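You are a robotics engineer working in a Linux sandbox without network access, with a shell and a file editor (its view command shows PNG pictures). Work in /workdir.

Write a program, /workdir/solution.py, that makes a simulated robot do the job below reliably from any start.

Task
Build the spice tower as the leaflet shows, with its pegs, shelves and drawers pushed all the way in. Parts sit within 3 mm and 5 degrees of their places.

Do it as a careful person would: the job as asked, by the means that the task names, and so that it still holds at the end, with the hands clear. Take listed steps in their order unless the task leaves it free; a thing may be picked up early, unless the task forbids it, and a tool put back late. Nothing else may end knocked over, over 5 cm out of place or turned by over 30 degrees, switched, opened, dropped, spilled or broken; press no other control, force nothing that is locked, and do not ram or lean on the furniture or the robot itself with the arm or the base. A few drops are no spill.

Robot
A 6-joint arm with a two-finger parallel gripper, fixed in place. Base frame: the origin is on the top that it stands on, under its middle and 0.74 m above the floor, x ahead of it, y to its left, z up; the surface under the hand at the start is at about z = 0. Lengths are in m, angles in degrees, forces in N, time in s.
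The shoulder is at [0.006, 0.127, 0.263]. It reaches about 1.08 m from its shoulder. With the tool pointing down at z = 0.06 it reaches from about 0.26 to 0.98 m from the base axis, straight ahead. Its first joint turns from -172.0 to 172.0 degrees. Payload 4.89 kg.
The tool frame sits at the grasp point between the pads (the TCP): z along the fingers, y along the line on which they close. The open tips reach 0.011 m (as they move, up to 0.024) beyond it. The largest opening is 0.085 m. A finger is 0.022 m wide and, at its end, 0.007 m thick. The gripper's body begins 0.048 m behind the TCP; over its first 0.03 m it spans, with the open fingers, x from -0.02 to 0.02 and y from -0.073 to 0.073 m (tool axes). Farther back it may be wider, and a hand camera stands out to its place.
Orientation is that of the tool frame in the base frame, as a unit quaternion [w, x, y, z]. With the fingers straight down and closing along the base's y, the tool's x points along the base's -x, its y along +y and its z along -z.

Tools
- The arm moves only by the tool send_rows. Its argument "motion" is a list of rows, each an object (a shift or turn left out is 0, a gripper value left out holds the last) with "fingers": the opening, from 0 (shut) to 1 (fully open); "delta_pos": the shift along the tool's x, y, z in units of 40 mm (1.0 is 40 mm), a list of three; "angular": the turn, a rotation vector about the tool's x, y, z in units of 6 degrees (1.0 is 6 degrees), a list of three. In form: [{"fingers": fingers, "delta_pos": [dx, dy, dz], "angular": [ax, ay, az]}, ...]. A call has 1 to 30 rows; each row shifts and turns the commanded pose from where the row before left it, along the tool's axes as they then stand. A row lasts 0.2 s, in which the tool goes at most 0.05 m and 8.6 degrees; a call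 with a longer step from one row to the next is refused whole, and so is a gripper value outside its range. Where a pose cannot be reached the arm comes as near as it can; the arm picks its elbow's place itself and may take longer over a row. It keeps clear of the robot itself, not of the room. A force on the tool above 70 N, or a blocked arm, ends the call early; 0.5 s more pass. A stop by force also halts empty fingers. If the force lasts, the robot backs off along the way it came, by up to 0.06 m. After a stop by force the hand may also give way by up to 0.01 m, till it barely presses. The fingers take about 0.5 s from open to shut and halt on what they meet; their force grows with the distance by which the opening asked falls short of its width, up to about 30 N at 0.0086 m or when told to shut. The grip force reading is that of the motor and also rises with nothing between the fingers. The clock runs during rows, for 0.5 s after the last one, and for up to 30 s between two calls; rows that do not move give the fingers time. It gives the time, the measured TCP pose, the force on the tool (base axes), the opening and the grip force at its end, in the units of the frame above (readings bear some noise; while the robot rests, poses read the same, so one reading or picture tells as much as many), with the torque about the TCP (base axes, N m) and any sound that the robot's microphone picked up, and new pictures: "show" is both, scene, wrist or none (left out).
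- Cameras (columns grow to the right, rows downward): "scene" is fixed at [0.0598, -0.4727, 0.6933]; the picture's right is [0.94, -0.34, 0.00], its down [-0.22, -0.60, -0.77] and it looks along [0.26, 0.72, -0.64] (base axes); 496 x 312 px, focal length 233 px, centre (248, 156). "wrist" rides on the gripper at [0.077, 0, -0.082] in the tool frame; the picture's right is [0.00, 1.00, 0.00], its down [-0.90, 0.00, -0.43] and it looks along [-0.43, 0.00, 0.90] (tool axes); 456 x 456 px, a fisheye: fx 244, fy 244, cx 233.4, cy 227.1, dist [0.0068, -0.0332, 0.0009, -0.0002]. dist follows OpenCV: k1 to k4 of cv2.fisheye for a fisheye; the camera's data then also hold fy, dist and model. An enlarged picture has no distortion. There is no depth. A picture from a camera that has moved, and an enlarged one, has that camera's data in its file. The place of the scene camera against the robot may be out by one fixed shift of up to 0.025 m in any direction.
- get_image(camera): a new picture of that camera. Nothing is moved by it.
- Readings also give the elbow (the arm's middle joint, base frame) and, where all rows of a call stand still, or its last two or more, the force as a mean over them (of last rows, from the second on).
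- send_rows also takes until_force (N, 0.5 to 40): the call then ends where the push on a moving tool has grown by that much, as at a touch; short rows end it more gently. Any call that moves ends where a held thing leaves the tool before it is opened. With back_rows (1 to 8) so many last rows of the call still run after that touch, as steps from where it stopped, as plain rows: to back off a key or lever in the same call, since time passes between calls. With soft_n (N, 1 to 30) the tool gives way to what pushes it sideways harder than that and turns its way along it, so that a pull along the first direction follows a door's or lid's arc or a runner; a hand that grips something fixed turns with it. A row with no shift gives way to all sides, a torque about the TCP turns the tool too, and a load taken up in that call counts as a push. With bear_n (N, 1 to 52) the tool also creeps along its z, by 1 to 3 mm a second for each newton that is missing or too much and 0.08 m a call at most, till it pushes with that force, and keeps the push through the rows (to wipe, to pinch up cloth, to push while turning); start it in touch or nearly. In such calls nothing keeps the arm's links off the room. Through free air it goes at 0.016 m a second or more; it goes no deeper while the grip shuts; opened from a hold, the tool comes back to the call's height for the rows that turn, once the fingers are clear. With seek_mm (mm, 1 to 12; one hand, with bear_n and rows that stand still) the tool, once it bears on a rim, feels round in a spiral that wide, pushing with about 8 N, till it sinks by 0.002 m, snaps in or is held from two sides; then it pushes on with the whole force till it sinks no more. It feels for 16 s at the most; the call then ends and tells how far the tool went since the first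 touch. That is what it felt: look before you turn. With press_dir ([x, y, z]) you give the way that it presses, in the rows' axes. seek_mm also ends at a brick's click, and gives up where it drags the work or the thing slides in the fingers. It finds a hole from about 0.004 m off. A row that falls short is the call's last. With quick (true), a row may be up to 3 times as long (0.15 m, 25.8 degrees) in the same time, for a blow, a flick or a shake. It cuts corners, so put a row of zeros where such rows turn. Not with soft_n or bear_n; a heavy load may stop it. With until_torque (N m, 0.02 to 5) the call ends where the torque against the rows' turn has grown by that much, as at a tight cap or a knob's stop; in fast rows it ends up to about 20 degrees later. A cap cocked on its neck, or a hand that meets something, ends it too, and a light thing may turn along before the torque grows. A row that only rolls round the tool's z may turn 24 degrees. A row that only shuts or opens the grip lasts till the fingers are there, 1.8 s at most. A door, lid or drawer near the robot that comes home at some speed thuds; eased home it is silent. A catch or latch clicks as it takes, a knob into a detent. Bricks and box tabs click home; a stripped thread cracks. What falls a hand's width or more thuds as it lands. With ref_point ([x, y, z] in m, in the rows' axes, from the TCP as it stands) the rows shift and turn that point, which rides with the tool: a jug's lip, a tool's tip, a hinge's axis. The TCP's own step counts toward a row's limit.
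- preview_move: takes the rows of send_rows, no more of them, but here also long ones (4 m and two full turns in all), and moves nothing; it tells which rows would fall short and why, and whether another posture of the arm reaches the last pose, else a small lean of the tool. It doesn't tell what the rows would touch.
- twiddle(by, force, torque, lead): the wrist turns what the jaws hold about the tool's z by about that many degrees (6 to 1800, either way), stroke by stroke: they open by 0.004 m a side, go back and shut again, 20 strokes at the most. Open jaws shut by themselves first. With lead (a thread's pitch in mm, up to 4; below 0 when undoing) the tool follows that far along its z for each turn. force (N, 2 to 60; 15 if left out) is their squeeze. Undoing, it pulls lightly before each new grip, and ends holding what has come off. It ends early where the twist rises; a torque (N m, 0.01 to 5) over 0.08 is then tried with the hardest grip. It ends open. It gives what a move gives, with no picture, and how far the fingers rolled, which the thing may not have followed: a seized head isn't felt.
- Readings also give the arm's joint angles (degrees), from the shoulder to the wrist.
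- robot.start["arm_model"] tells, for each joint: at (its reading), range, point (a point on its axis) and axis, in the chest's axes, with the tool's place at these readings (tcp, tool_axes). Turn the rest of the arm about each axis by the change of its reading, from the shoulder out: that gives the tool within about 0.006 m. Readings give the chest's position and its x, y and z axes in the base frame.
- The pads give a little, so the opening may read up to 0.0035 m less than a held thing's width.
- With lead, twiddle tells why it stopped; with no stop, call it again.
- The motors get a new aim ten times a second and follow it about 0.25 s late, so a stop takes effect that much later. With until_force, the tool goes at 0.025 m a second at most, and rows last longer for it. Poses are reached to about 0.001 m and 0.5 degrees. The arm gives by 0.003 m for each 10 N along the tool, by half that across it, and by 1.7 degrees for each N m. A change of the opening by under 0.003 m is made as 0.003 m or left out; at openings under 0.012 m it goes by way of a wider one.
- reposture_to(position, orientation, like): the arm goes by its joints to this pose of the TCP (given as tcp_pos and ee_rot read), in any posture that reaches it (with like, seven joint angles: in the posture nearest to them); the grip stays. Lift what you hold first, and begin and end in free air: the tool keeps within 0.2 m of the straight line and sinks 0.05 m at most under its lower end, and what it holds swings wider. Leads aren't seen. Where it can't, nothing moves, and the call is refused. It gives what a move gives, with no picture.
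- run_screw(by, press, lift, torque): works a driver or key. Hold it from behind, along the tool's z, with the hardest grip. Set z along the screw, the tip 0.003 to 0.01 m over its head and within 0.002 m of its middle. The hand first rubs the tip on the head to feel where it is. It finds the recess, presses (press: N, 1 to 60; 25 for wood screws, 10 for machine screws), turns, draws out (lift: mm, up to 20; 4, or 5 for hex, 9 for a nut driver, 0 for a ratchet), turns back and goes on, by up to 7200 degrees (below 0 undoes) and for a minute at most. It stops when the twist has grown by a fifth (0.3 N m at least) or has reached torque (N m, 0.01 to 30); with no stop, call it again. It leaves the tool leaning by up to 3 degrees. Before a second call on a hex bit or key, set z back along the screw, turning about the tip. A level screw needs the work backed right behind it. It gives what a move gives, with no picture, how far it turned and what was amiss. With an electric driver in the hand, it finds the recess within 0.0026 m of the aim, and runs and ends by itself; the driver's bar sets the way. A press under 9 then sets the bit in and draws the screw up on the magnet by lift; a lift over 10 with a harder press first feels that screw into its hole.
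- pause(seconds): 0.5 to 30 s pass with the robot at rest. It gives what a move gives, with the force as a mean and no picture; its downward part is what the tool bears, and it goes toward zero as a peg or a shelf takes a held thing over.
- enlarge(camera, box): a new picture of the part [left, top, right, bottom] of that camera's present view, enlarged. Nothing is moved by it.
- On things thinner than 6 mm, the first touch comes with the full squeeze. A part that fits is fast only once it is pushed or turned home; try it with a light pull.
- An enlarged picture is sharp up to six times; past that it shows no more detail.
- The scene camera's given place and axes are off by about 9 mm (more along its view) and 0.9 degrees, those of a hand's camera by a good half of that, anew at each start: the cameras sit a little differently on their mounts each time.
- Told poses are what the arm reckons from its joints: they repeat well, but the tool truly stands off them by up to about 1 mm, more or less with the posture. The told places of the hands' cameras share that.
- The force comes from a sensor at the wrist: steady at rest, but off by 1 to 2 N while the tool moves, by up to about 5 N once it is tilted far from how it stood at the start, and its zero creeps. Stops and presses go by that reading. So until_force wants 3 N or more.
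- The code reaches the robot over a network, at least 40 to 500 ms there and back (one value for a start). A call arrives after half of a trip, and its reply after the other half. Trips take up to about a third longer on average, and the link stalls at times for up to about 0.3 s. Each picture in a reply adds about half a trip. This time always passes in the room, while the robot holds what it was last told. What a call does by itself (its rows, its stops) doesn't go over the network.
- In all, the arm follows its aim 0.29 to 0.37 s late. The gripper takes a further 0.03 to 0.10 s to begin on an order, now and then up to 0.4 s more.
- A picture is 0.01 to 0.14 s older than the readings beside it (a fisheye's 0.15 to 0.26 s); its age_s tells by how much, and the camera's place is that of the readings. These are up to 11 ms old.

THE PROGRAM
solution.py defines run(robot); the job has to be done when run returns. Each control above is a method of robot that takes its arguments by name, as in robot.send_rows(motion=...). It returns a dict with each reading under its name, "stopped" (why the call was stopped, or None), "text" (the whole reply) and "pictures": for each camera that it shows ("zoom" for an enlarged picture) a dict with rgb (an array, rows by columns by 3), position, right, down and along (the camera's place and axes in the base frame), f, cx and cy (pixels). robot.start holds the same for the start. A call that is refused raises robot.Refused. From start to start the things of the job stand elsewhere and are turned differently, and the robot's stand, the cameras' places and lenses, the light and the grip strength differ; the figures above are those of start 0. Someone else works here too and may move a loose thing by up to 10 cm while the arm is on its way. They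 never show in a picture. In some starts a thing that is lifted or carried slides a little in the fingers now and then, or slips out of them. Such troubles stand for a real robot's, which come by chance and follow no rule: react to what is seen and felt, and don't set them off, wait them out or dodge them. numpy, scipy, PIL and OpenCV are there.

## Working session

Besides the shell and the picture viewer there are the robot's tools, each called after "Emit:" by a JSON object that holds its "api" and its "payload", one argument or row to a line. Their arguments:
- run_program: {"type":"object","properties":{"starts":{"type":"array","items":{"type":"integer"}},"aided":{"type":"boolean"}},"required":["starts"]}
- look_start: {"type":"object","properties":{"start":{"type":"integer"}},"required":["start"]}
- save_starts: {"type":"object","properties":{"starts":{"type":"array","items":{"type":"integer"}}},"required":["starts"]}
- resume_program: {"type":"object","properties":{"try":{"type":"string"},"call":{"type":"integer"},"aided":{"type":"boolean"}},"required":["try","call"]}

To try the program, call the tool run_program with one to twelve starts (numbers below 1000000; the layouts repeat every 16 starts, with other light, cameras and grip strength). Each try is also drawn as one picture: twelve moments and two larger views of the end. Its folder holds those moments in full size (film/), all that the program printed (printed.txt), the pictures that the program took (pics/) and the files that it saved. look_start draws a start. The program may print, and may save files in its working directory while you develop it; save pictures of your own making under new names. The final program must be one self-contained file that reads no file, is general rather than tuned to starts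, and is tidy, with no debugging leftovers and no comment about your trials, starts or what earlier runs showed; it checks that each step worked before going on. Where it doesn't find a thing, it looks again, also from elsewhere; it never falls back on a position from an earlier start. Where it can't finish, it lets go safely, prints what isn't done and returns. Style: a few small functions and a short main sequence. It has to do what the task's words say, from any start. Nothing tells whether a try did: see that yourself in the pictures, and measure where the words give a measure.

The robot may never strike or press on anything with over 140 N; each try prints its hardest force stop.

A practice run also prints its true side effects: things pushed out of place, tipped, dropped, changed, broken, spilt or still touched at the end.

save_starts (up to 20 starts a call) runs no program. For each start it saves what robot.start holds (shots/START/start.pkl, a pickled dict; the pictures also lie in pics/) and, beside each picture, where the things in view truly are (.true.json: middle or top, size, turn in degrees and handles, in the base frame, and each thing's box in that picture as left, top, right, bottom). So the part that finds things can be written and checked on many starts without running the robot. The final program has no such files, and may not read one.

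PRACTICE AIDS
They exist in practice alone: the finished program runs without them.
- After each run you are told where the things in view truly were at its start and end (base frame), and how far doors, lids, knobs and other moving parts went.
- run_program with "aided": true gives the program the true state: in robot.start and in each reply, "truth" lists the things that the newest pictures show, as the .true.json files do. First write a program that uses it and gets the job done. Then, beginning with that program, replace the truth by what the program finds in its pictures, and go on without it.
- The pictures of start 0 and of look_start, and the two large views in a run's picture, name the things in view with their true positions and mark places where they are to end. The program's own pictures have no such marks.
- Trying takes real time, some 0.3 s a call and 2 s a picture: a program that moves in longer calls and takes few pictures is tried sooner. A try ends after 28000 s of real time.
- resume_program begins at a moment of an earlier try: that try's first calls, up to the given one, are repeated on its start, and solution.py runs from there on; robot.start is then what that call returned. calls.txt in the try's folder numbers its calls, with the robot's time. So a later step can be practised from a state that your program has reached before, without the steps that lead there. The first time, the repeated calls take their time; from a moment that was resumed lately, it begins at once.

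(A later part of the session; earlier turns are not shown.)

Emit:
{"api": "run_program", "payload": {
  "starts": [0,1,3,5,8,9,14,22,27,28,29,31],
  "aided": true
}}

```text
start 0: the program ran to its end; ended at 820 s after 335 calls; force stops 0; side effects: none; picture: runs/021_start0/film.png
truly, at the start (base frame, m): spice tower base middle [0.617, 0.032, 0.013], turned -81.0 degrees; grooved side middle [0.437, -0.114, 0.051], turned 128.0 degrees; locking peg middle [0.616, -0.11, 0.007], turned -63.0 degrees; sliding shelf middle [0.754, 0.189, 0.024], turned 44.0 degrees; grooved side middle [0.469, -0.155, 0.051], turned 128.0 degrees; locking peg middle [0.546, -0.176, 0.017], turned -171.0 degrees; sliding shelf middle [0.834, 0.265, 0.024], turned 44.0 degrees; tower top middle [0.465, -0.281, 0.027], turned -28.0 degrees; green spice drawer middle [0.888, 0.128, 0.032], turned 44.0 degrees; yellow spice drawer middle [0.962, 0.284, 0.029], turned -72.0 degrees; blue spice drawer middle [0.824, 0.068, 0.032], turned 44.0 degrees; spice tower leaflet middle [0.478, 0.22, 0.133], turned 54.0 degrees
truly, at the end (base frame, m): spice tower base middle [0.713, -0.048, 0.013], turned -44.0 degrees; grooved side middle [0.737, -0.071, 0.118], turned -44.0 degrees; locking peg middle [0.616, -0.11, 0.007], turned -63.0 degrees; sliding shelf middle [0.754, 0.189, 0.024], turned 44.0 degrees; grooved side middle [0.69, -0.025, 0.118], turned 136.0 degrees; sliding shelf middle [0.834, 0.265, 0.024], turned 44.0 degrees; blue spice drawer middle [0.824, 0.068, 0.032], turned 44.0 degrees; tower panel board middle [0.494, -0.187, 0.012], turned 38.0 degrees; spice tower leaflet middle [0.478, 0.22, 0.133], turned 54.0 degrees; tower drawer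 board middle [0.844, 0.174, 0.01], turned 44.0 degrees
[188] Setback: the peg cannot be taken the right way.
[216] Setback: the peg does not sit right in the fingers.
[262] Setback: there is no clear way for the arm.
[275] Setback: there is no clear way for the arm.
[288] Setback: there is no clear way for the arm.
[301] Setback: there is no clear way for the arm.
[314] Setback: there is no clear way for the arm.
[327] Setback: there is no clear way for the arm.
[327] Not done: peg, shelf, shelf, green drawer, yellow drawer, blue drawer
[335] Setback: there is no clear way for the arm.
[335] Setback: there is no clear way for the arm.
[335] Setback: there is no clear way for the arm.

start 1: the program ran to its end; ended at 72 s after 29 calls; force stops 0; side effects: none; picture: runs/021_start1/film.png
truly, at the start (base frame, m): spice tower base middle [0.386, -0.52, 0.013], turned -76.0 degrees; grooved side middle [0.338, -0.748, 0.051], turned -177.0 degrees; locking peg middle [0.469, -0.704, 0.017], turned -40.0 degrees; sliding shelf middle [0.357, -0.312, 0.024], turned 92.0 degrees; grooved side middle [0.39, -0.744, 0.051], turned -177.0 degrees; locking peg middle [0.487, -0.637, 0.017], turned 93.0 degrees; sliding shelf middle [0.354, -0.202, 0.024], turned 92.0 degrees; tower top middle [0.53, -0.832, 0.027], turned -31.0 degrees; green spice drawer middle [0.491, -0.252, 0.032], turned 92.0 degrees; yellow spice drawer middle [0.494, -0.1, 0.028], turned 98.0 degrees; blue spice drawer middle [0.494, -0.34, 0.032], turned 92.0 degrees; tower drawer board middle [0.428, -0.254, 0.01], turned 92.0 degrees
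truly, at the end (base frame, m): spice tower base middle [0.386, -0.52, 0.013], turned -76.0 degrees; grooved side middle [0.338, -0.748, 0.051], turned -177.0 degrees; locking peg middle [0.469, -0.704, 0.017], turned -40.0 degrees; sliding shelf middle [0.357, -0.312, 0.024], turned 92.0 degrees; grooved side middle [0.39, -0.744, 0.051], turned -177.0 degrees; locking peg middle [0.487, -0.637, 0.017], turned 93.0 degrees; sliding shelf middle [0.354, -0.202, 0.024], turned 92.0 degrees; tower top middle [0.53, -0.832, 0.027], turned -31.0 degrees; green spice drawer middle [0.491, -0.252, 0.032], turned 92.0 degrees; yellow spice drawer middle [0.494, -0.1, 0.028], turned 98.0 degrees; blue spice drawer middle [0.494, -0.34, 0.032], turned 92.0 degrees; tower panel board middle [0.43, -0.742, 0.012], turned 93.0 degrees; water bottle middle [0.4, -1.21, 0.167], turned -90.0 degrees; fish oil capsule middle [0.68, -1.213, 0.07], turned -178.0 degrees
[29] Setback: the side is nowhere to be seen.
[29] Setback: the top is nowhere to be seen.
[29] Setback: the top is nowhere to be seen.
[29] Setback: the top is nowhere to be seen.
[29] Setback: the top is nowhere to be seen.
[29] Setback: the top is nowhere to be seen.
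[29] Not done: side, side, top, peg, peg, shelf, shelf, green drawer, yellow drawer, blue drawer
[29] Setback: there is no clear way for the arm.
[29] Setback: there is no clear way for the arm.
[29] Setback: there is no clear way for the arm.

start 3: the program ran to its end; ended at 776 s after 299 calls; force stops 0; side effects: none; picture: runs/021_start3/film.png
truly, at the start (base frame, m): spice tower base middle [0.457, -0.447, 0.013], turned 106.0 degrees; grooved side middle [0.21, -0.388, 0.051], turned 90.0 degrees; locking peg middle [0.351, -0.454, 0.007], turned -86.0 degrees; sliding shelf middle [0.666, -0.395, 0.024], turned -6.0 degrees; grooved side middle [0.21, -0.44, 0.051], turned 90.0 degrees; locking peg middle [0.321, -0.553, 0.017], turned -46.0 degrees; sliding shelf middle [0.775, -0.405, 0.024], turned -6.0 degrees; tower top middle [0.136, -0.585, 0.027], turned 29.0 degrees; green spice drawer middle [0.707, -0.535, 0.032], turned -6.0 degrees; yellow spice drawer middle [0.856, -0.589, 0.028], turned -29.0 degrees; blue spice drawer middle [0.62, -0.527, 0.032], turned -6.0 degrees; spice tower leaflet middle [0.465, -0.181, 0.133], turned 5.0 degrees
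truly, at the end (base frame, m): spice tower base middle [0.457, -0.447, 0.013], turned 106.0 degrees; grooved side middle [0.448, -0.415, 0.118], turned 106.0 degrees; locking peg middle [0.386, -0.444, 0.007], turned -107.0 degrees; sliding shelf middle [0.666, -0.395, 0.024], turned -6.0 degrees; grooved side middle [0.466, -0.478, 0.118], turned -74.0 degrees; locking peg middle [0.467, -0.481, 0.209], turned -74.0 degrees; sliding shelf middle [0.775, -0.405, 0.024], turned -6.0 degrees; tower top middle [0.457, -0.447, 0.209], turned 106.0 degrees; green spice drawer middle [0.707, -0.535, 0.032], turned -6.0 degrees; yellow spice drawer middle [0.856, -0.589, 0.028], turned -29.0 degrees; blue spice drawer middle [0.62, -0.527, 0.032], turned -6.0 degrees; spice tower leaflet middle [0.465, -0.181, 0.133], turned 5.0 degrees; tower panel board middle [0.21, -0.48, 0.012], turned 0.0 degrees
[89] Setback: the peg slipped out of the fingers.
[235] Setback: the peg slipped out of the fingers.
[249] Setback: the peg slipped out of the fingers.
[286] Setback: the peg cannot be taken the right way.
[290] Setback: the peg cannot be taken the right way.
[294] Setback: the peg cannot be taken the right way.
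[298] Setback: the peg cannot be taken the right way.
[298] Not done: peg, shelf, shelf, green drawer, yellow drawer, blue drawer

start 5: the program ran to its end; ended at 1230 s after 599 calls; force stops 0; side effects: none; picture: runs/021_start5/film.png
truly, at the start (base frame, m): spice tower base middle [0.415, -0.34, 0.013], turned -5.0 degrees; grooved side middle [0.143, -0.324, 0.051], turned 96.0 degrees; locking peg middle [0.213, -0.413, 0.017], turned -101.0 degrees; sliding shelf middle [0.596, -0.336, 0.024], turned -1.0 degrees; grooved side middle [0.149, -0.376, 0.051], turned 96.0 degrees; locking peg middle [0.207, -0.508, 0.017], turned -83.0 degrees; sliding shelf middle [0.706, -0.338, 0.024], turned -1.0 degrees; tower top middle [0.111, -0.481, 0.027], turned 6.0 degrees; green spice drawer middle [0.648, -0.473, 0.032], turned -1.0 degrees; yellow spice drawer middle [0.777, -0.505, 0.031], turned -25.0 degrees; blue spice drawer middle [0.56, -0.471, 0.032], turned -1.0 degrees; spice tower leaflet middle [0.404, -0.126, 0.133], turned 2.0 degrees; tower drawer board middle [0.65, -0.41, 0.01], turned -1.0 degrees
truly, at the end (base frame, m): spice tower base middle [0.402, -0.433, 0.013], turned -89.0 degrees; grooved side middle [0.403, -0.466, 0.118], turned -89.0 degrees; locking peg middle [0.402, -0.397, 0.209], turned 91.0 degrees; grooved side middle [0.402, -0.4, 0.118], turned 91.0 degrees; locking peg middle [0.403, -0.469, 0.209], turned -89.0 degrees; tower top middle [0.403, -0.433, 0.209], turned -90.0 degrees; blue spice drawer middle [0.388, -0.434, 0.165], turned -89.0 degrees; spice tower leaflet middle [0.404, -0.124, 0.133], turned 2.0 degrees
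[374] Setback: the green drawer is not where it was.
[574] The tower is built.

start 8: the program ran to its end; ended at 1324 s after 636 calls; force stops 0; side effects: none; picture: runs/021_start8/film.png
truly, at the start (base frame, m): spice tower base middle [0.36, -0.477, 0.013], turned -173.0 degrees; grooved side middle [0.11, -0.388, 0.051], turned 90.0 degrees; locking peg middle [0.225, -0.534, 0.017], turned 107.0 degrees; sliding shelf middle [0.546, -0.376, 0.024], turned 2.0 degrees; grooved side middle [0.11, -0.44, 0.051], turned 90.0 degrees; locking peg middle [0.263, -0.483, 0.007], turned -162.0 degrees; sliding shelf middle [0.656, -0.372, 0.024], turned 2.0 degrees; tower top middle [0.06, -0.54, 0.027], turned 0.0 degrees; green spice drawer middle [0.607, -0.51, 0.032], turned 2.0 degrees; yellow spice drawer middle [0.744, -0.524, 0.03], turned -2.0 degrees; blue spice drawer middle [0.519, -0.513, 0.032], turned 2.0 degrees; spice tower leaflet middle [0.379, -0.171, 0.133], turned -6.0 degrees
truly, at the end (base frame, m): spice tower base middle [0.359, -0.484, 0.013], turned -86.0 degrees; grooved side middle [0.361, -0.517, 0.118], turned -86.0 degrees; locking peg middle [0.357, -0.448, 0.209], turned 94.0 degrees; grooved side middle [0.357, -0.451, 0.118], turned 94.0 degrees; locking peg middle [0.362, -0.52, 0.209], turned -86.0 degrees; tower top middle [0.359, -0.484, 0.209], turned 94.0 degrees; spice tower leaflet middle [0.379, -0.174, 0.133], turned -6.0 degrees
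[612] The tower is built.

start 9: the program ran to its end; ended at 747 s after 330 calls; force stops 0; side effects: none; picture: runs/021_start9/film.png
truly, at the start (base frame, m): spice tower base middle [0.386, -0.461, 0.013], turned 81.0 degrees; grooved side middle [0.388, -0.69, 0.051], turned 180.0 degrees; locking peg middle [0.509, -0.535, 0.007], turned -54.0 degrees; sliding shelf middle [0.384, -0.26, 0.024], turned 92.0 degrees; grooved side middle [0.44, -0.69, 0.051], turned 180.0 degrees; locking peg middle [0.515, -0.626, 0.017], turned -128.0 degrees; sliding shelf middle [0.38, -0.15, 0.024], turned 92.0 degrees; tower top middle [0.54, -0.74, 0.027], turned 90.0 degrees; green spice drawer middle [0.518, -0.2, 0.032], turned 92.0 degrees; yellow spice drawer middle [0.499, -0.017, 0.024], turned -88.0 degrees; blue spice drawer middle [0.521, -0.288, 0.032], turned 92.0 degrees; tower drawer board middle [0.455, -0.203, 0.01], turned 92.0 degrees
truly, at the end (base frame, m): spice tower base middle [0.488, -0.445, 0.013], turned 4.0 degrees; grooved side middle [0.521, -0.443, 0.118], turned 4.0 degrees; locking peg middle [0.447, -0.348, 0.009], turned -75.0 degrees; sliding shelf middle [0.384, -0.26, 0.024], turned 92.0 degrees; grooved side middle [0.455, -0.447, 0.118], turned -176.0 degrees; locking peg middle [0.452, -0.447, 0.209], turned -176.0 degrees; sliding shelf middle [0.38, -0.15, 0.024], turned 92.0 degrees; tower top middle [0.488, -0.445, 0.209], turned 4.0 degrees; green spice drawer middle [0.518, -0.2, 0.032], turned 92.0 degrees; yellow spice drawer middle [0.499, -0.017, 0.024], turned -88.0 degrees; blue spice drawer middle [0.521, -0.288, 0.032], turned 92.0 degrees; tower drawer board middle [0.455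, -0.203, 0.01], turned 92.0 degrees
[257] Setback: the peg slipped out of the fingers.
[272] Setback: the peg is not where it was.
[284] Setback: the peg is not where it was.
[296] Setback: the peg is not where it was.
[308] Setback: the peg is not where it was.
[321] Setback: there is no clear way for the arm.
[321] Not done: peg, shelf, shelf, green drawer, yellow drawer, blue drawer

start 14: the program ran to its end; ended at 1185 s after 402 calls; force stops 0; side effects: none; picture: runs/021_start14/film.png
truly, at the start (base frame, m): spice tower base middle [0.421, -0.412, 0.013], turned 63.0 degrees; grooved side middle [0.16, -0.388, 0.051], turned 90.0 degrees; locking peg middle [0.296, -0.57, 0.009], turned 80.0 degrees; sliding shelf middle [0.633, -0.377, 0.024], turned -6.0 degrees; grooved side middle [0.16, -0.44, 0.051], turned 90.0 degrees; locking peg middle [0.237, -0.565, 0.017], turned 0.0 degrees; sliding shelf middle [0.742, -0.389, 0.024], turned -6.0 degrees; tower top middle [0.064, -0.55, 0.027], turned 85.0 degrees; green spice drawer middle [0.673, -0.518, 0.032], turned -6.0 degrees; yellow spice drawer middle [0.785, -0.536, 0.032], turned -97.0 degrees; blue spice drawer middle [0.586, -0.509, 0.032], turned -6.0 degrees; spice tower leaflet middle [0.424, -0.182, 0.133], turned -6.0 degrees
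truly, at the end (base frame, m): spice tower base middle [0.364, -0.355, 0.013], turned 159.0 degrees; grooved side middle [0.469, -0.523, 0.006], turned -117.0 degrees; locking peg middle [0.309, -0.562, 0.009], turned 125.0 degrees; sliding shelf middle [0.633, -0.377, 0.024], turned -6.0 degrees; grooved side middle [0.394, -0.367, 0.118], turned -21.0 degrees; locking peg middle [0.237, -0.564, 0.017], turned 0.0 degrees; sliding shelf middle [0.742, -0.389, 0.024], turned -6.0 degrees; tower top middle [0.063, -0.551, 0.027], turned 85.0 degrees; green spice drawer middle [0.673, -0.518, 0.032], turned -6.0 degrees; yellow spice drawer middle [0.785, -0.536, 0.032], turned -97.0 degrees; blue spice drawer middle [0.586, -0.509, 0.032], turned -6.0 degrees; spice tower leaflet middle [0.427, -0.185, 0.133], turned -6.0 degrees
[166] Setback: the side slipped out of the fingers.
[212] Setback: the side does not sit right in the fingers.
[240] Setback: the side does not sit right in the fingers.
[242] Setback: the side slipped out of the fingers.
[310] Setback: the side is nowhere to be seen.
[378] Setback: the side is nowhere to be seen.
[378] Not done: side, top, peg, peg, shelf, shelf, green drawer, yellow drawer, blue drawer

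start 22: the program ran to its end; ended at 1104 s after 553 calls; force stops 0; side effects: none; picture: runs/021_start22/film.png
truly, at the start (base frame, m): spice tower base middle [0.431, -0.446, 0.013], turned -132.0 degrees; grooved side middle [0.204, -0.378, 0.051], turned 88.0 degrees; locking peg middle [0.288, -0.477, 0.017], turned -14.0 degrees; sliding shelf middle [0.655, -0.407, 0.024], turned 0.0 degrees; grooved side middle [0.203, -0.43, 0.051], turned 88.0 degrees; locking peg middle [0.326, -0.562, 0.017], turned 159.0 degrees; sliding shelf middle [0.765, -0.407, 0.024], turned 0.0 degrees; tower top middle [0.16, -0.565, 0.027], turned -36.0 degrees; green spice drawer middle [0.71, -0.543, 0.032], turned 0.0 degrees; yellow spice drawer middle [0.879, -0.487, 0.024], turned 179.0 degrees; blue spice drawer middle [0.622, -0.543, 0.032], turned 0.0 degrees; spice tower leaflet middle [0.444, -0.176, 0.133], turned 7.0 degrees; tower panel board middle [0.202, -0.47, 0.012], turned -2.0 degrees
truly, at the end (base frame, m): spice tower base middle [0.457, -0.494, 0.013], turned -91.0 degrees; grooved side middle [0.456, -0.527, 0.118], turned -91.0 degrees; locking peg middle [0.458, -0.459, 0.209], turned 89.0 degrees; sliding shelf middle [0.452, -0.495, 0.079], turned -91.0 degrees; grooved side middle [0.458, -0.462, 0.118], turned 89.0 degrees; locking peg middle [0.457, -0.531, 0.209], turned -91.0 degrees; sliding shelf middle [0.452, -0.494, 0.137], turned -91.0 degrees; tower top middle [0.457, -0.495, 0.209], turned 89.0 degrees; green spice drawer middle [0.442, -0.494, 0.05], turned -91.0 degrees; yellow spice drawer middle [0.442, -0.495, 0.107], turned -91.0 degrees; blue spice drawer middle [0.442, -0.495, 0.165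], turned -91.0 degrees; spice tower leaflet middle [0.444, -0.176, 0.133], turned 7.0 degrees
[552] The tower is built.

start 27: the program ran to its end; ended at 1252 s after 614 calls; force stops 0; side effects: none; picture: runs/021_start27/film.png
truly, at the start (base frame, m): spice tower base middle [0.375, -0.437, 0.013], turned -158.0 degrees; grooved side middle [0.104, -0.327, 0.051], turned 89.0 degrees; locking peg middle [0.214, -0.46, 0.017], turned -62.0 degrees; sliding shelf middle [0.587, -0.307, 0.024], turned -10.0 degrees; grooved side middle [0.103, -0.379, 0.051], turned 89.0 degrees; locking peg middle [0.144, -0.454, 0.017], turned -31.0 degrees; sliding shelf middle [0.696, -0.327, 0.024], turned -10.0 degrees; tower top middle [0.028, -0.49, 0.027], turned 32.0 degrees; green spice drawer middle [0.617, -0.451, 0.032], turned -10.0 degrees; yellow spice drawer middle [0.753, -0.482, 0.03], turned 96.0 degrees; blue spice drawer middle [0.53, -0.435, 0.032], turned -10.0 degrees; tower drawer board middle [0.628, -0.389, 0.01], turned -10.0 degrees; spice tower leaflet middle [0.383, -0.125, 0.133], turned 2.0 degrees
truly, at the end (base frame, m): spice tower base middle [0.367, -0.424, 0.013], turned -87.0 degrees; grooved side middle [0.37, -0.457, 0.118], turned -87.0 degrees; locking peg middle [0.366, -0.388, 0.209], turned 93.0 degrees; sliding shelf middle [0.363, -0.424, 0.079], turned -87.0 degrees; grooved side middle [0.366, -0.391, 0.118], turned 93.0 degrees; locking peg middle [0.37, -0.46, 0.209], turned -87.0 degrees; sliding shelf middle [0.363, -0.424, 0.137], turned -87.0 degrees; tower top middle [0.367, -0.424, 0.209], turned 93.0 degrees; green spice drawer middle [0.353, -0.425, 0.05], turned -87.0 degrees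; yellow spice drawer middle [0.353, -0.425, 0.107], turned -87.0 degrees; blue spice drawer middle [0.353, -0.425, 0.165], turned -87.0 degrees; spice tower leaflet middle [0.383, -0.127, 0.133], turned 1.0 degrees
[445] Setback: the hand has no room to put the yellow drawer in.
[588] The tower is built.

start 28: the program ran to its end; ended at 723 s after 356 calls; force stops 0; side effects: none; picture: runs/021_start28/film.png
truly, at the start (base frame, m): spice tower base middle [0.353, -0.356, 0.013], turned 44.0 degrees; grooved side middle [0.101, -0.335, 0.051], turned 92.0 degrees; locking peg middle [0.209, -0.446, 0.017], turned 87.0 degrees; sliding shelf middle [0.562, -0.318, 0.024], turned -7.0 degrees; grooved side middle [0.103, -0.387, 0.051], turned 92.0 degrees; locking peg middle [0.126, -0.511, 0.017], turned 116.0 degrees; sliding shelf middle [0.672, -0.331, 0.024], turned -7.0 degrees; tower top middle [0.032, -0.496, 0.027], turned -101.0 degrees; green spice drawer middle [0.601, -0.46, 0.032], turned -7.0 degrees; yellow spice drawer middle [0.765, -0.446, 0.028], turned -31.0 degrees; blue spice drawer middle [0.514, -0.45, 0.032], turned -7.0 degrees; spice tower leaflet middle [0.391, -0.125, 0.133], turned -5.0 degrees; tower drawer board middle [0.609, -0.397, 0.01], turned -7.0 degrees
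truly, at the end (base frame, m): spice tower base middle [0.36, -0.472, 0.013], turned -87.0 degrees; grooved side middle [0.362, -0.505, 0.118], turned -87.0 degrees; locking peg middle [0.21, -0.445, 0.017], turned 87.0 degrees; sliding shelf middle [0.562, -0.318, 0.024], turned -7.0 degrees; grooved side middle [0.358, -0.439, 0.118], turned 93.0 degrees; locking peg middle [0.126, -0.511, 0.017], turned 116.0 degrees; sliding shelf middle [0.672, -0.331, 0.024], turned -7.0 degrees; tower top middle [0.36, -0.472, 0.209], turned 93.0 degrees; green spice drawer middle [0.601, -0.46, 0.032], turned -7.0 degrees; yellow spice drawer middle [0.765, -0.446, 0.028], turned -31.0 degrees; blue spice drawer middle [0.514, -0.45, 0.032], turned -7.0 degrees; spice tower leaflet middle [0.39, -0.126, 0.133], turned -5.0 degrees
[223] Setback: the peg does not sit right in the fingers.
[243] Setback: the peg does not sit right in the fingers.
[263] Setback: the peg does not sit right in the fingers.
[283] Setback: the peg does not sit right in the fingers.
[303] Setback: the peg does not sit right in the fingers.
[323] Setback: the peg does not sit right in the fingers.
[323] Not done: peg, peg, shelf, shelf, green drawer, yellow drawer, blue drawer

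start 29: the program ran to its end; ended at 1242 s after 605 calls; force stops 0; side effects: none; picture: runs/021_start29/film.png
truly, at the start (base frame, m): spice tower base middle [0.452, -0.362, 0.013], turned -118.0 degrees; grooved side middle [0.21, -0.338, 0.051], turned 90.0 degrees; locking peg middle [0.263, -0.469, 0.017], turned -59.0 degrees; sliding shelf middle [0.652, -0.329, 0.024], turned -3.0 degrees; grooved side middle [0.21, -0.39, 0.051], turned 90.0 degrees; locking peg middle [0.333, -0.502, 0.017], turned 111.0 degrees; sliding shelf middle [0.762, -0.335, 0.024], turned -3.0 degrees; tower top middle [0.13, -0.533, 0.027], turned -148.0 degrees; green spice drawer middle [0.699, -0.468, 0.032], turned -3.0 degrees; yellow spice drawer middle [0.852, -0.343, 0.029], turned 180.0 degrees; blue spice drawer middle [0.611, -0.463, 0.032], turned -3.0 degrees; tower panel board middle [0.21, -0.43, 0.012], turned 0.0 degrees
truly, at the end (base frame, m): spice tower base middle [0.457, -0.437, 0.013], turned -87.0 degrees; grooved side middle [0.459, -0.47, 0.118], turned -87.0 degrees; locking peg middle [0.456, -0.401, 0.209], turned 93.0 degrees; sliding shelf middle [0.452, -0.437, 0.079], turned -87.0 degrees; grooved side middle [0.456, -0.404, 0.118], turned 93.0 degrees; locking peg middle [0.459, -0.474, 0.209], turned -87.0 degrees; tower top middle [0.457, -0.437, 0.209], turned -87.0 degrees; green spice drawer middle [0.443, -0.438, 0.05], turned -87.0 degrees; yellow spice drawer middle [0.443, -0.438, 0.107], turned -87.0 degrees; blue spice drawer middle [0.443, -0.438, 0.165], turned -87.0 degrees; spice tower leaflet middle [0.502, -0.137, 0.133], turned -1.0 degrees
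[417] Setback: the yellow drawer is not where it was.
[580] The tower is built.

start 31: the program ran to its end; ended at 1155 s after 565 calls; force stops 0; side effects: none; picture: runs/021_start31/film.png
truly, at the start (base frame, m): spice tower base middle [0.461, -0.367, 0.013], turned -73.0 degrees; grooved side middle [0.215, -0.385, 0.051], turned 89.0 degrees; locking peg middle [0.289, -0.48, 0.017], turned 162.0 degrees; sliding shelf middle [0.636, -0.377, 0.024], turned 10.0 degrees; grooved side middle [0.214, -0.437, 0.051], turned 89.0 degrees; locking peg middle [0.322, -0.568, 0.017], turned 84.0 degrees; sliding shelf middle [0.745, -0.358, 0.024], turned 10.0 degrees; tower top middle [0.176, -0.551, 0.027], turned 178.0 degrees; green spice drawer middle [0.714, -0.501, 0.032], turned 10.0 degrees; yellow spice drawer middle [0.825, -0.494, 0.032], turned 111.0 degrees; blue spice drawer middle [0.628, -0.517, 0.032], turned 10.0 degrees; tower panel board middle [0.214, -0.477, 0.012], turned -1.0 degrees; spice tower leaflet middle [0.46, -0.18, 0.133], turned 0.0 degrees
truly, at the end (base frame, m): spice tower base middle [0.462, -0.367, 0.013], turned -72.0 degrees; grooved side middle [0.472, -0.398, 0.118], turned -72.0 degrees; locking peg middle [0.473, -0.402, 0.209], turned -72.0 degrees; sliding shelf middle [0.458, -0.369, 0.079], turned -72.0 degrees; grooved side middle [0.452, -0.336, 0.118], turned 108.0 degrees; locking peg middle [0.451, -0.333, 0.209], turned 108.0 degrees; sliding shelf middle [0.458, -0.369, 0.137], turned -72.0 degrees; tower top middle [0.462, -0.367, 0.209], turned -73.0 degrees; green spice drawer middle [0.448, -0.371, 0.05], turned -72.0 degrees; yellow spice drawer middle [0.448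, -0.372, 0.107], turned -72.0 degrees; blue spice drawer middle [0.448, -0.372, 0.165], turned -72.0 degrees; spice tower leaflet middle [0.46, -0.18, 0.133], turned 0.0 degrees
[564] The tower is built.
```

```bash
cd /workdir; tail -n 70 /tmp/load.txt | awk 'NR%6==0' | tr '\n' ';'; python dev/sum.py 021 5 8 22 27 29 31 | cut -c1-170
```

```text
16:42:15 0.00 301 1;16:48:15 0.00 301 1;16:54:15 0.00 301 1;17:00:15 0.00 301 1;17:06:15 0.00 301 1;17:12:15 0.01 301 1;17:18:15 0.00 299 1;17:24:16 0.00 299 1;17:30:16 0.00 299 1;17:36:16 0.00 299 1;17:42:16 0.14 299 1;== 021_start5 [599 p183 t1230] END cpu 170.61 regrips 4 pushes 9 dba0.47 dle0.38 dpa0.29 ddr0.27 conf0 hold27 towe30 insp25
   si0.8 si0.7 to1.0 pe1.2 pe1.1 sh1.4 sh1.4 gr1.4 ye1.6 bl1.6
  [25 p10] confirm leaflet [32.62] [-2.4 -0.6 1.4 0.5 0.3 0.5] err[-5.4 0.4 0.9] tilt 0.7/0
  [28 p11] confirm leaflet [35.46] [-0.1 0.5 0.3 0.1 -0.3 0.1] err[-6.2 0.6 1.1] tilt 0.7/0
  [31 p12] hold [37.55, 38.32, 37.55, 37.55, 39.46] [-0.1 0. -0.4 -0.9 0.4 -0.4] err[-5.3 0.4 2. ] tilt 1.9/1
  [33 p13] hold [39.55, 39.55, 39.55, 39.55, 38.55] [-0.2 0.2 -0.7 -1. 0.3 -0.4] err[-4.7 1. 1.9] tilt 0.2/1
  [35 p13] stop stopped in row 8: the force on the tool changed by as much a None
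  [374 p121] confirm green drawer [0.44] [-0. -0. 0. 0. -0. 0.] err[-46.9 -21. -0.8] tilt 0.2/0
  [374 p121] ## Setback: the green drawer is not where it was.
  [449 p142] hold [12.2, 10.2, 10.23, 13.19, 28.18] [-3.3 0.2 3.9 0.3 1.4 -0.1] err[-0.4 -4.9 -2.6] tilt 1.4/0
  [574 p175] ## The tower is built.
  ... 4 more
== 021_start8 [636 p192 t1324] END cpu 190.91 regrips 6 pushes 9 dba0.46 dle0.57 dpa0.43 ddr0.41 conf30 hold21 towe28 insp26
   si0.6 si0.6 to0.0 pe1.2 pe1.2 sh0.7 sh0.3 gr1.0 ye1.0 bl1.0
  [36 p13] stop stopped in row 4: the force on the tool changed by as much a None
  [146 p57] stop stopped in row 2: the force on the tool changed by as much a None
  [248 p91] hold [23.24, 23.24, 23.24, 22.24, 23.24] [ 0. 0. 0.1 -0. -0. -0. ] err[-0.7 -0. -0.6] tilt 0.2/0
  [257 p93] ease 0.12 [1. 1.2 1.3 0.6 3. ]
  [282 p99] hold [22.61, 21.62, 22.61, 22.61, 21.62] [ 0.1 0. 0. 0. -0. -0. ] err[-0.5 1.2 -0.8] tilt 90.1/90
  [284 p100] hold [21.61, 20.61, 21.61, 21.61, 20.61] [ 0.1 0.1 0.1 0. -0. -0. ] err[-1.4 0. -0.9] tilt 15.0/15
  [612 p184] ## The tower is built.
  [629 p190] stop stopped in row 7: the force on the tool changed by as much a None
== 021_start22 [553 p169 t1104] END cpu 170.83 regrips 3 pushes 8 dba0.48 dle0.6 dpa0.44 ddr0.41 conf29 hold31 towe22 insp26
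   si1.2 si0.7 to1.0 pe0.4 pe2.1 sh1.1 sh0.1 gr1.0 ye1.6 bl1.6
  [152 p61] ease 0.35 [1. 4.5 1.7 2.5 3.7]
  [208 p79] ease 0.64 [1.3 1. 1.7 2.3 1.7]
  [272 p96] tower [20.09, 22.09] [ 0. -0. 0. -0. -0. -0.] err[-1.5 0.3 -0.3] tilt 0.2/0
  [276 p98] ## find_tower [0.6 0.7 0.2 0.2 0. 0.1]
  [552 p169] ## The tower is built.
== 021_start27 [614 p187 t1252] END cpu 173.78 regrips 5 pushes 9 dba0.5 dle0.44 dpa0.28 ddr0.36 conf28 hold30 towe25 insp25
   si0.9 si1.4 to0.0 pe1.3 pe1.6 sh1.0 sh1.0 gr1.4 ye1.4 bl1.4
  [23 p9] confirm leaflet [28.62] [-3.6 -0.1 1.4 0.5 0.7 1.1] err[-5. -1.5 -1.4] tilt 0.8/0
  [26 p10] confirm leaflet [35.61] [ 0.2 1.5 -0.3 0.2 -0.3 0.2] err[-5.6 -0.5 -1.7] tilt 0.9/0
  [29 p11] hold [33.5, 45.53, 36.53, 36.53, 45.53] [ 0.2 0.4 -8.2 -0.3 -0.3 -0.2] err[-3.7 1.6 6.4] tilt 0.9/1
  [31 p12] hold [46.53, 46.53, 46.53, 46.53, 46.53] [ 0.3 0.5 -8.2 -0.3 -0.4 -0.2] err[-4.2 1.8 6.5] tilt 0.1/0
  [33 p12] stop stopped in row 5: the force on the tool changed by as much a None
  [231 p86] ease 0.13 [0.1 0.6 0.2 0.6 2. ]
  [269 p96] ease -0.88 [0.2 0.5 0.3 1.5 2.6]
  [445 p142] ## Setback: the hand has no room to put the yellow drawer in.
  [588 p179] ## The tower is built.
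  ... 3 more
== 021_start29 [605 p192 t1242] END cpu 198.74 regrips 4 pushes 8 dba0.47 dle0.56 dpa0.39 ddr0.39 conf0 hold24 towe21 insp25
   si0.9 si0.6 to0.0 pe1.3 pe2.1 sh0.3 sh1.2 gr1.4 ye1.4 bl1.4
  [30 p12] hold [35.49, 44.52, 37.49, 37.49, 44.52] [ 0.3 0.6 -8.3 0.2 -0.4 0.1] err[-3.1 2. 8.3] tilt 0.4/1
  [32 p13] hold [43.52, 43.52, 43.52, 43.52, 43.52] [ 0.4 0.7 -8.3 0.1 -0.5 0.1] err[-3.2 1.7 8.3] tilt 0.1/0
  [34 p13] stop stopped in row 4: the force on the tool changed by as much a None
  [300 p107] tower [23.11, 23.11] [ 0. 0. -0. 0. -0. 0.] err[ 0.2 0.1 -0.2] tilt 0.0/0
  [337 p114] tower [20.14, 21.14] [ 0. -0. -0. 0. -0. 0.] err[-0.9 -0.4 -0. ] tilt 0.0/0
  [341 p116] ## find_tower [-1.5 1.2 -0. 0. 0. 0.2]
  [417 p133] confirm yellow drawer [0.47] [ 0. 0. 0. -0. -0. -0.] err[-46.3 67. 4.1] tilt 9.4/0
  [417 p133] ## Setback: the yellow drawer is not where it was.
  [421 p135] spot yellow drawer False [0.07] [ 852. -344. 28.] 
  ... 6 more
== 021_start31 [565 p170 t1155] END cpu 173.83 regrips 3 pushes 9 dba0.4 dle0.27 dpa0.28 ddr0.15 conf24 hold23 towe12 insp22
   si0.7 si0.7 to0.0 pe0.7 pe1.7 sh0.9 sh0.9 gr1.2 ye1.1 bl1.1
  [127 p53] ease -0.29 [0.7 1.2 1.3 1.4 2.7]
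  [213 p80] hold [22.25, 23.25, 22.25, 22.25, 21.24] [-0.1 0.2 0.1 -0. 0. -0. ] err[ 0.1 0.5 -1.4] tilt 0.2/1
  [251 p91] tower [12.1, 12.1] [ 0. 0. -0. -0. -0. -0.] err[-1.4 1.9 -0.4] tilt 0.0/0
  [265 p92] tower [23.17, 22.17] [ 0. 0. -0. -0. -0. -0.] err[-1.4 1.9 -0.4] tilt 0.0/0
  [269 p94] ## find_tower [ 1.7 -0.2 0.4 0. -0. -0.3]
  [324 p106] inspect shelf [22.29, 22.29] [ 0.2 0.5 -0.3 -0.1 0.1 0.1] err[-0.3 1.2 -0.5] tilt 0.2/0
  [564 p170] ## The tower is built.
```

```bash
cd /workdir && cat > dev/r.sh <<'E'
# r.sh run from to [width]
awk -v a=$2 -v b=$3 '{n=substr($1,2)+0; if(n>=a&&n<=b) print}' runs/$1/log.txt | sed 's/  */ /g; s/\.\([ ]\|\]\)/\1/g' | cut -c1-${4:-150}
E
chmod +x dev/r.sh; echo == 1; dev/r.sh 021_start1 20 29 | head -8; echo == 28; dev/r.sh 021_start28 205 226; echo == 0; dev/r.sh 021_start0 186 275 130
```

```text
== 1
[21 p9 t53] calib 4 0.92 [-3 -3.3 17.3 0.2 -0.2 -0.1] err[ 0.1 -0.5 -0.9] tilt 0.0/0
[29 p13 t72] spot top True [0.53] [ 529 -832 27] err[-0.5 -0.6 -0.2] tilt 0.3/0
[29 p13 t72] spot side False [0.53] [ 391 -753 51] 
[29 p13 t72] spot side False [0.53] [ 430 -742 58] 
[29 p13 t72] ## Setback: the side is nowhere to be seen.
[29 p13 t72] spot top False [0.53] [ 430 -742 19] 
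[29 p13 t72] ## Setback: the top is nowhere to be seen.
[29 p13 t72] spot top False [0.53] [ 430 -742 19] 
== 28
[205 p77 t482] ease 0.36 off [-0.1 -0 -0.3 -0 -0.1 -0.1] F [0.4 0.5 0.2] [0.7 0.3 0.8] [-0.2 0.7 0.9] [ 0 -0.2 0.7] [-0.3 0.3 0.6] [ 0.1 -0.2 0.1] [ 1
[207 p77 t486] done w 42.50
[211 p79 t493] tower [30.25, 30.25] [ 1 -1.1 0.4 -0 -0.1 0.4] err[-0.9 -1.2 0.3] tilt 0.1/0
[211 p79 t493] tower [31.23, 31.23] [-1.7 -0.1 0.1 -0.1 0.2 -0 ] err[-1.2 0.4 0.4] tilt 0.1/0
[211 p79 t493] inspect top [34.52, 34.52] [ 0 0.1 -0 -0.1 -0.3 -0 ] err[-0.8 0.4 0.4] tilt 0.3/0
[211 p79 t493] STEP 3 peg cpu 125.93
[211 p79 t493] take peg 0
[214 p80 t501] confirm peg [41.46] [ 0.5 0.3 0 -0 0.1 -0.1] err[-0.1 -0.3 -0.6] tilt 0.2/0
[216 p80 t506] ease -0.05 off [ 0.3 0.1 0 -0 -0.1 -0.2] F [-1 0.3 0.1]
[217 p81 t506] confirm peg [41.44] [-0.2 -0.1 -0.1 0 -0 0.1] err[-0.1 -0.1 -0.8] tilt 0.2/0
[220 p82 t509] hold [39.24, 39.24, 39.24, 39.24, 39.24] [-0.1 -0 -0 -0 0 0 ] err[ 0.3 -0.2 -0.9] tilt 0.2/0
[220 p82 t509] insert
[222 p83 t513] tower [33.09, 34.09] [ 0.6 1.3 -0.4 0.1 -0.1 -0.2] err[ 0.2 -0.1 0 ] tilt 0.0/0
[223 p84 t513] hold [19.24, 19.24, 19.24, 19.24, 19.24] [-0.1 -0 -0 -0 0 0 ] err[ 0.6 0 -0.6] tilt 0.3/0
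[223 p84 t513] done w 14.00
[223 p84 t513] ## Setback: the peg does not sit right in the fingers.
[223 p84 t513] lay_down
[225 p85 t518] hold [38.24, 38.24, 38.24, 38.24, 36.24] [-0.1 0 -0 -0 0 -0 ] err[ 0 -0.5 -0.7] tilt 0.2/0
== 0
[188 p72 t471] tower [41.16, 41.16] [-0 0.3 -0.1 -0 -0.1 0.2] err[ 0.1 0.5 -0.1] tilt 0.0/0
[188 p72 t471] tower [39.22, 39.22] [ 0.8 0.4 0.1 0 -0 -0 ] err[0.9 0.3 0.1] tilt 0.1/0
[188 p72 t471] inspect top [43.45, 43.45] [ 0.2 -0.3 -0.8 0.2 0.2 -0 ] err[ 0.7 -0 -0.7] tilt 0.3/0
[188 p72 t471] STEP 3 peg cpu 122.00
[188 p72 t471] ## Setback: the peg cannot be taken the right way.
[188 p72 t471] STEP 3 peg cpu 123.95
[192 p74 t484] spot peg True [0.43] [ 616 -109 6] err[-0.3 0.8 -0.6] tilt 90.0/90
[196 p76 t494] spot peg False [0.17] [ 616 -108 7] 
[204 p80 t521] spot peg True [0.53] [ 547 -176 16] err[ 1.2 0.9 -0.5] tilt 0.2/0
[204 p80 t521] take peg 0
[207 p81 t530] confirm peg [38.5] [-0.1 -0.4 -0 0 0 -0.2] err[ 1.1 0.5 -0.5] tilt 0.2/0
[209 p81 t535] ease -0.10 off [-0.1 0.1 0.1 -0 -0.1 -0 ] F [ 0.4 -0.4 0.4]
[210 p82 t535] confirm peg [42.45] [ 0.1 0.1 0.1 -0 0 0.1] err[ 1.2 0.6 -0.5] tilt 0.2/0
[213 p83 t538] hold [41.24, 41.24, 41.24, 40.24, 41.24] [ 0 0 0 -0 0 -0] err[ 0.9 -0.4 -0.9] tilt 0.0/0
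[213 p83 t538] insert
[215 p84 t544] tower [40.1, 41.1] [-1.1 -0.1 -0.2 0.1 0.1 -0.1] err[ 0.1 0.9 -0.2] tilt 0.1/0
[216 p85 t544] hold [19.25, 19.25, 19.25, 19.25, 19.25] [ 0 0 0 -0 0 -0] err[ 0.6 -0.5 -0.7] tilt 0.3/0
[216 p85 t544] done w 14.00
[216 p85 t544] ## Setback: the peg does not sit right in the fingers.
[216 p85 t544] lay_down
[218 p86 t550] hold [41.24, 41.24, 41.24, 41.24, 41.24] [ 0.1 0.1 0 -0 0 -0 ] err[ 1 0.5 -0.2] tilt 0.4/0
[222 p86 t558] stop stopped in row 3: the force on the tool changed by as much a None
[222 p86 t558] ease 0.72 off [ 0 0 0 -0 -0 -0] F [-0.5 0 -0.3] [-0 0.2 -0.8] [ 0.4 0.1 -1 ]
[224 p86 t561] done w 25.90
[224 p86 t561] STEP 3 peg cpu 146.12
[224 p86 t561] take peg 0
[227 p87 t564] confirm peg [36.5] [ 0 -0.1 0 0 0 -0 ] err[ 0.5 0.5 -0.7] tilt 0.3/0
[229 p87 t569] ease 0.29 off [-0.3 0.1 -0.2 0 -0 -0 ] F [ 0.5 0.8 -0.1]
[230 p88 t569] confirm peg [46.45] [-0 0.2 0 0 0.1 0 ] err[ 0.5 0.6 -0.7] tilt 0.4/0
[233 p89 t573] hold [40.25, 39.25, 41.25, 42.24, 40.24] [ 0.3 0.1 0.2 -0 0 -0 ] err[0.6 0.6 0.1] tilt 0.3/0
[233 p89 t573] insert
[235 p90 t578] tower [43.1, 42.1] [-0.2 -0.2 0.2 0 -0 -0.1] err[-0.1 0.9 0.1] tilt 0.1/0
[236 p91 t578] hold [21.25, 21.25, 21.25, 21.25, 22.25] [ 0.4 0.1 0.3 -0 0 -0 ] err[ 0.4 0.1 -0.3] tilt 0.2/0
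[238 p92 t582] hold [31.25, 31.25, 31.25, 30.25, 29.25] [ 0.4 0.1 0.3 -0 0 -0 ] err[ 0.2 0.4 -0.5] tilt 0.0/0
[239 p93 t582] tower [42.13, 42.12] [ 0.8 -0.1 -0.3 -0 -0 -0.1] err[ 0.4 0.3 -0.2] tilt 0.0/0
[245 p93 t595] ease 0.14 off [ 0.1 0.1 0.4 0 -0 -0 ] F [ 0 -0.1 0.4] [ 0.1 -0.4 1.2] [-0.1 -0.4 0.9] [ 0.5 -0.2 0.9] [0.7 0.1 1.2]
[247 p93 t598] done w 25.90
[247 p93 t598] push_home
[250 p94 t602] tower [47.09, 47.09] [-0.4 -0.1 -0.3 -0 0 -0 ] err[ 0 0.5 -0.5] tilt 0.0/0
[255 p94 t614] ease -0.39 off [-0.3 0 -0.1 -0.1 -0 0 ] F [0.1 0.2 0.2] [-0.1 0.6 0.4] [0.4 0 0 ] [ 0.6 -0.1 0.4]
[257 p94 t618] done w 0.00
[261 p96 t625] tower [42.25, 41.25] [ 0.3 0.5 -0.2 0 0.1 0.4] err[ 0.5 0.6 -0.7] tilt 0.1/0
[261 p96 t625] tower [43.33, 43.33] [ 0.7 0 0.1 0.1 -0.1 -0.1] err[ 1 0.1 -0.6] tilt 0.1/0
[261 p96 t625] inspect peg [38.47, 38.47] [-0.8 -0.4 -0.2 -0.1 -0.3 0.1] err[ 0.1 0.4 -1 ] tilt 0.3/0
[261 p96 t625] STEP 4 peg cpu 149.36
[261 p96 t625] take peg 200
[262 p96 t633] ## Setback: there is no clear way for the arm.
[262 p96 t633] STEP 4 peg cpu 155.25
[266 p98 t644] spot peg True [0.43] [ 616 -109 6] err[-0.4 0.7 -0.6] tilt 90.1/90
[266 p98 t644] take peg 200
[269 p99 t661] confirm peg [30.59] [0 0 0.8 0 0.3 0 ] err[ 0.2 1.1 -0.6] tilt 90.1/90
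[271 p99 t666] ease -0.21 off [ 0.1 0.3 0.1 -0.1 0.1 0.2] F [-0.8 -0.3 0.3]
[272 p100 t666] confirm peg [29.57] [ 0.1 -0 -0.3 -0 0 -0 ] err[-0.1 1.1 -0.6] tilt 90.1/90
[275 p101 t670] hold [36.49, 36.49, 36.49, 36.49, 36.49] [ 0 0.1 0 -0 0 0 ] err[-0.4 0.4 -0.2] tilt 90.4/90
[275 p101 t670] lay_down
[275 p101 t670] done w 18.00
[275 p101 t670] ## Setback: there is no clear way for the arm.
[275 p101 t670] lay_down
```

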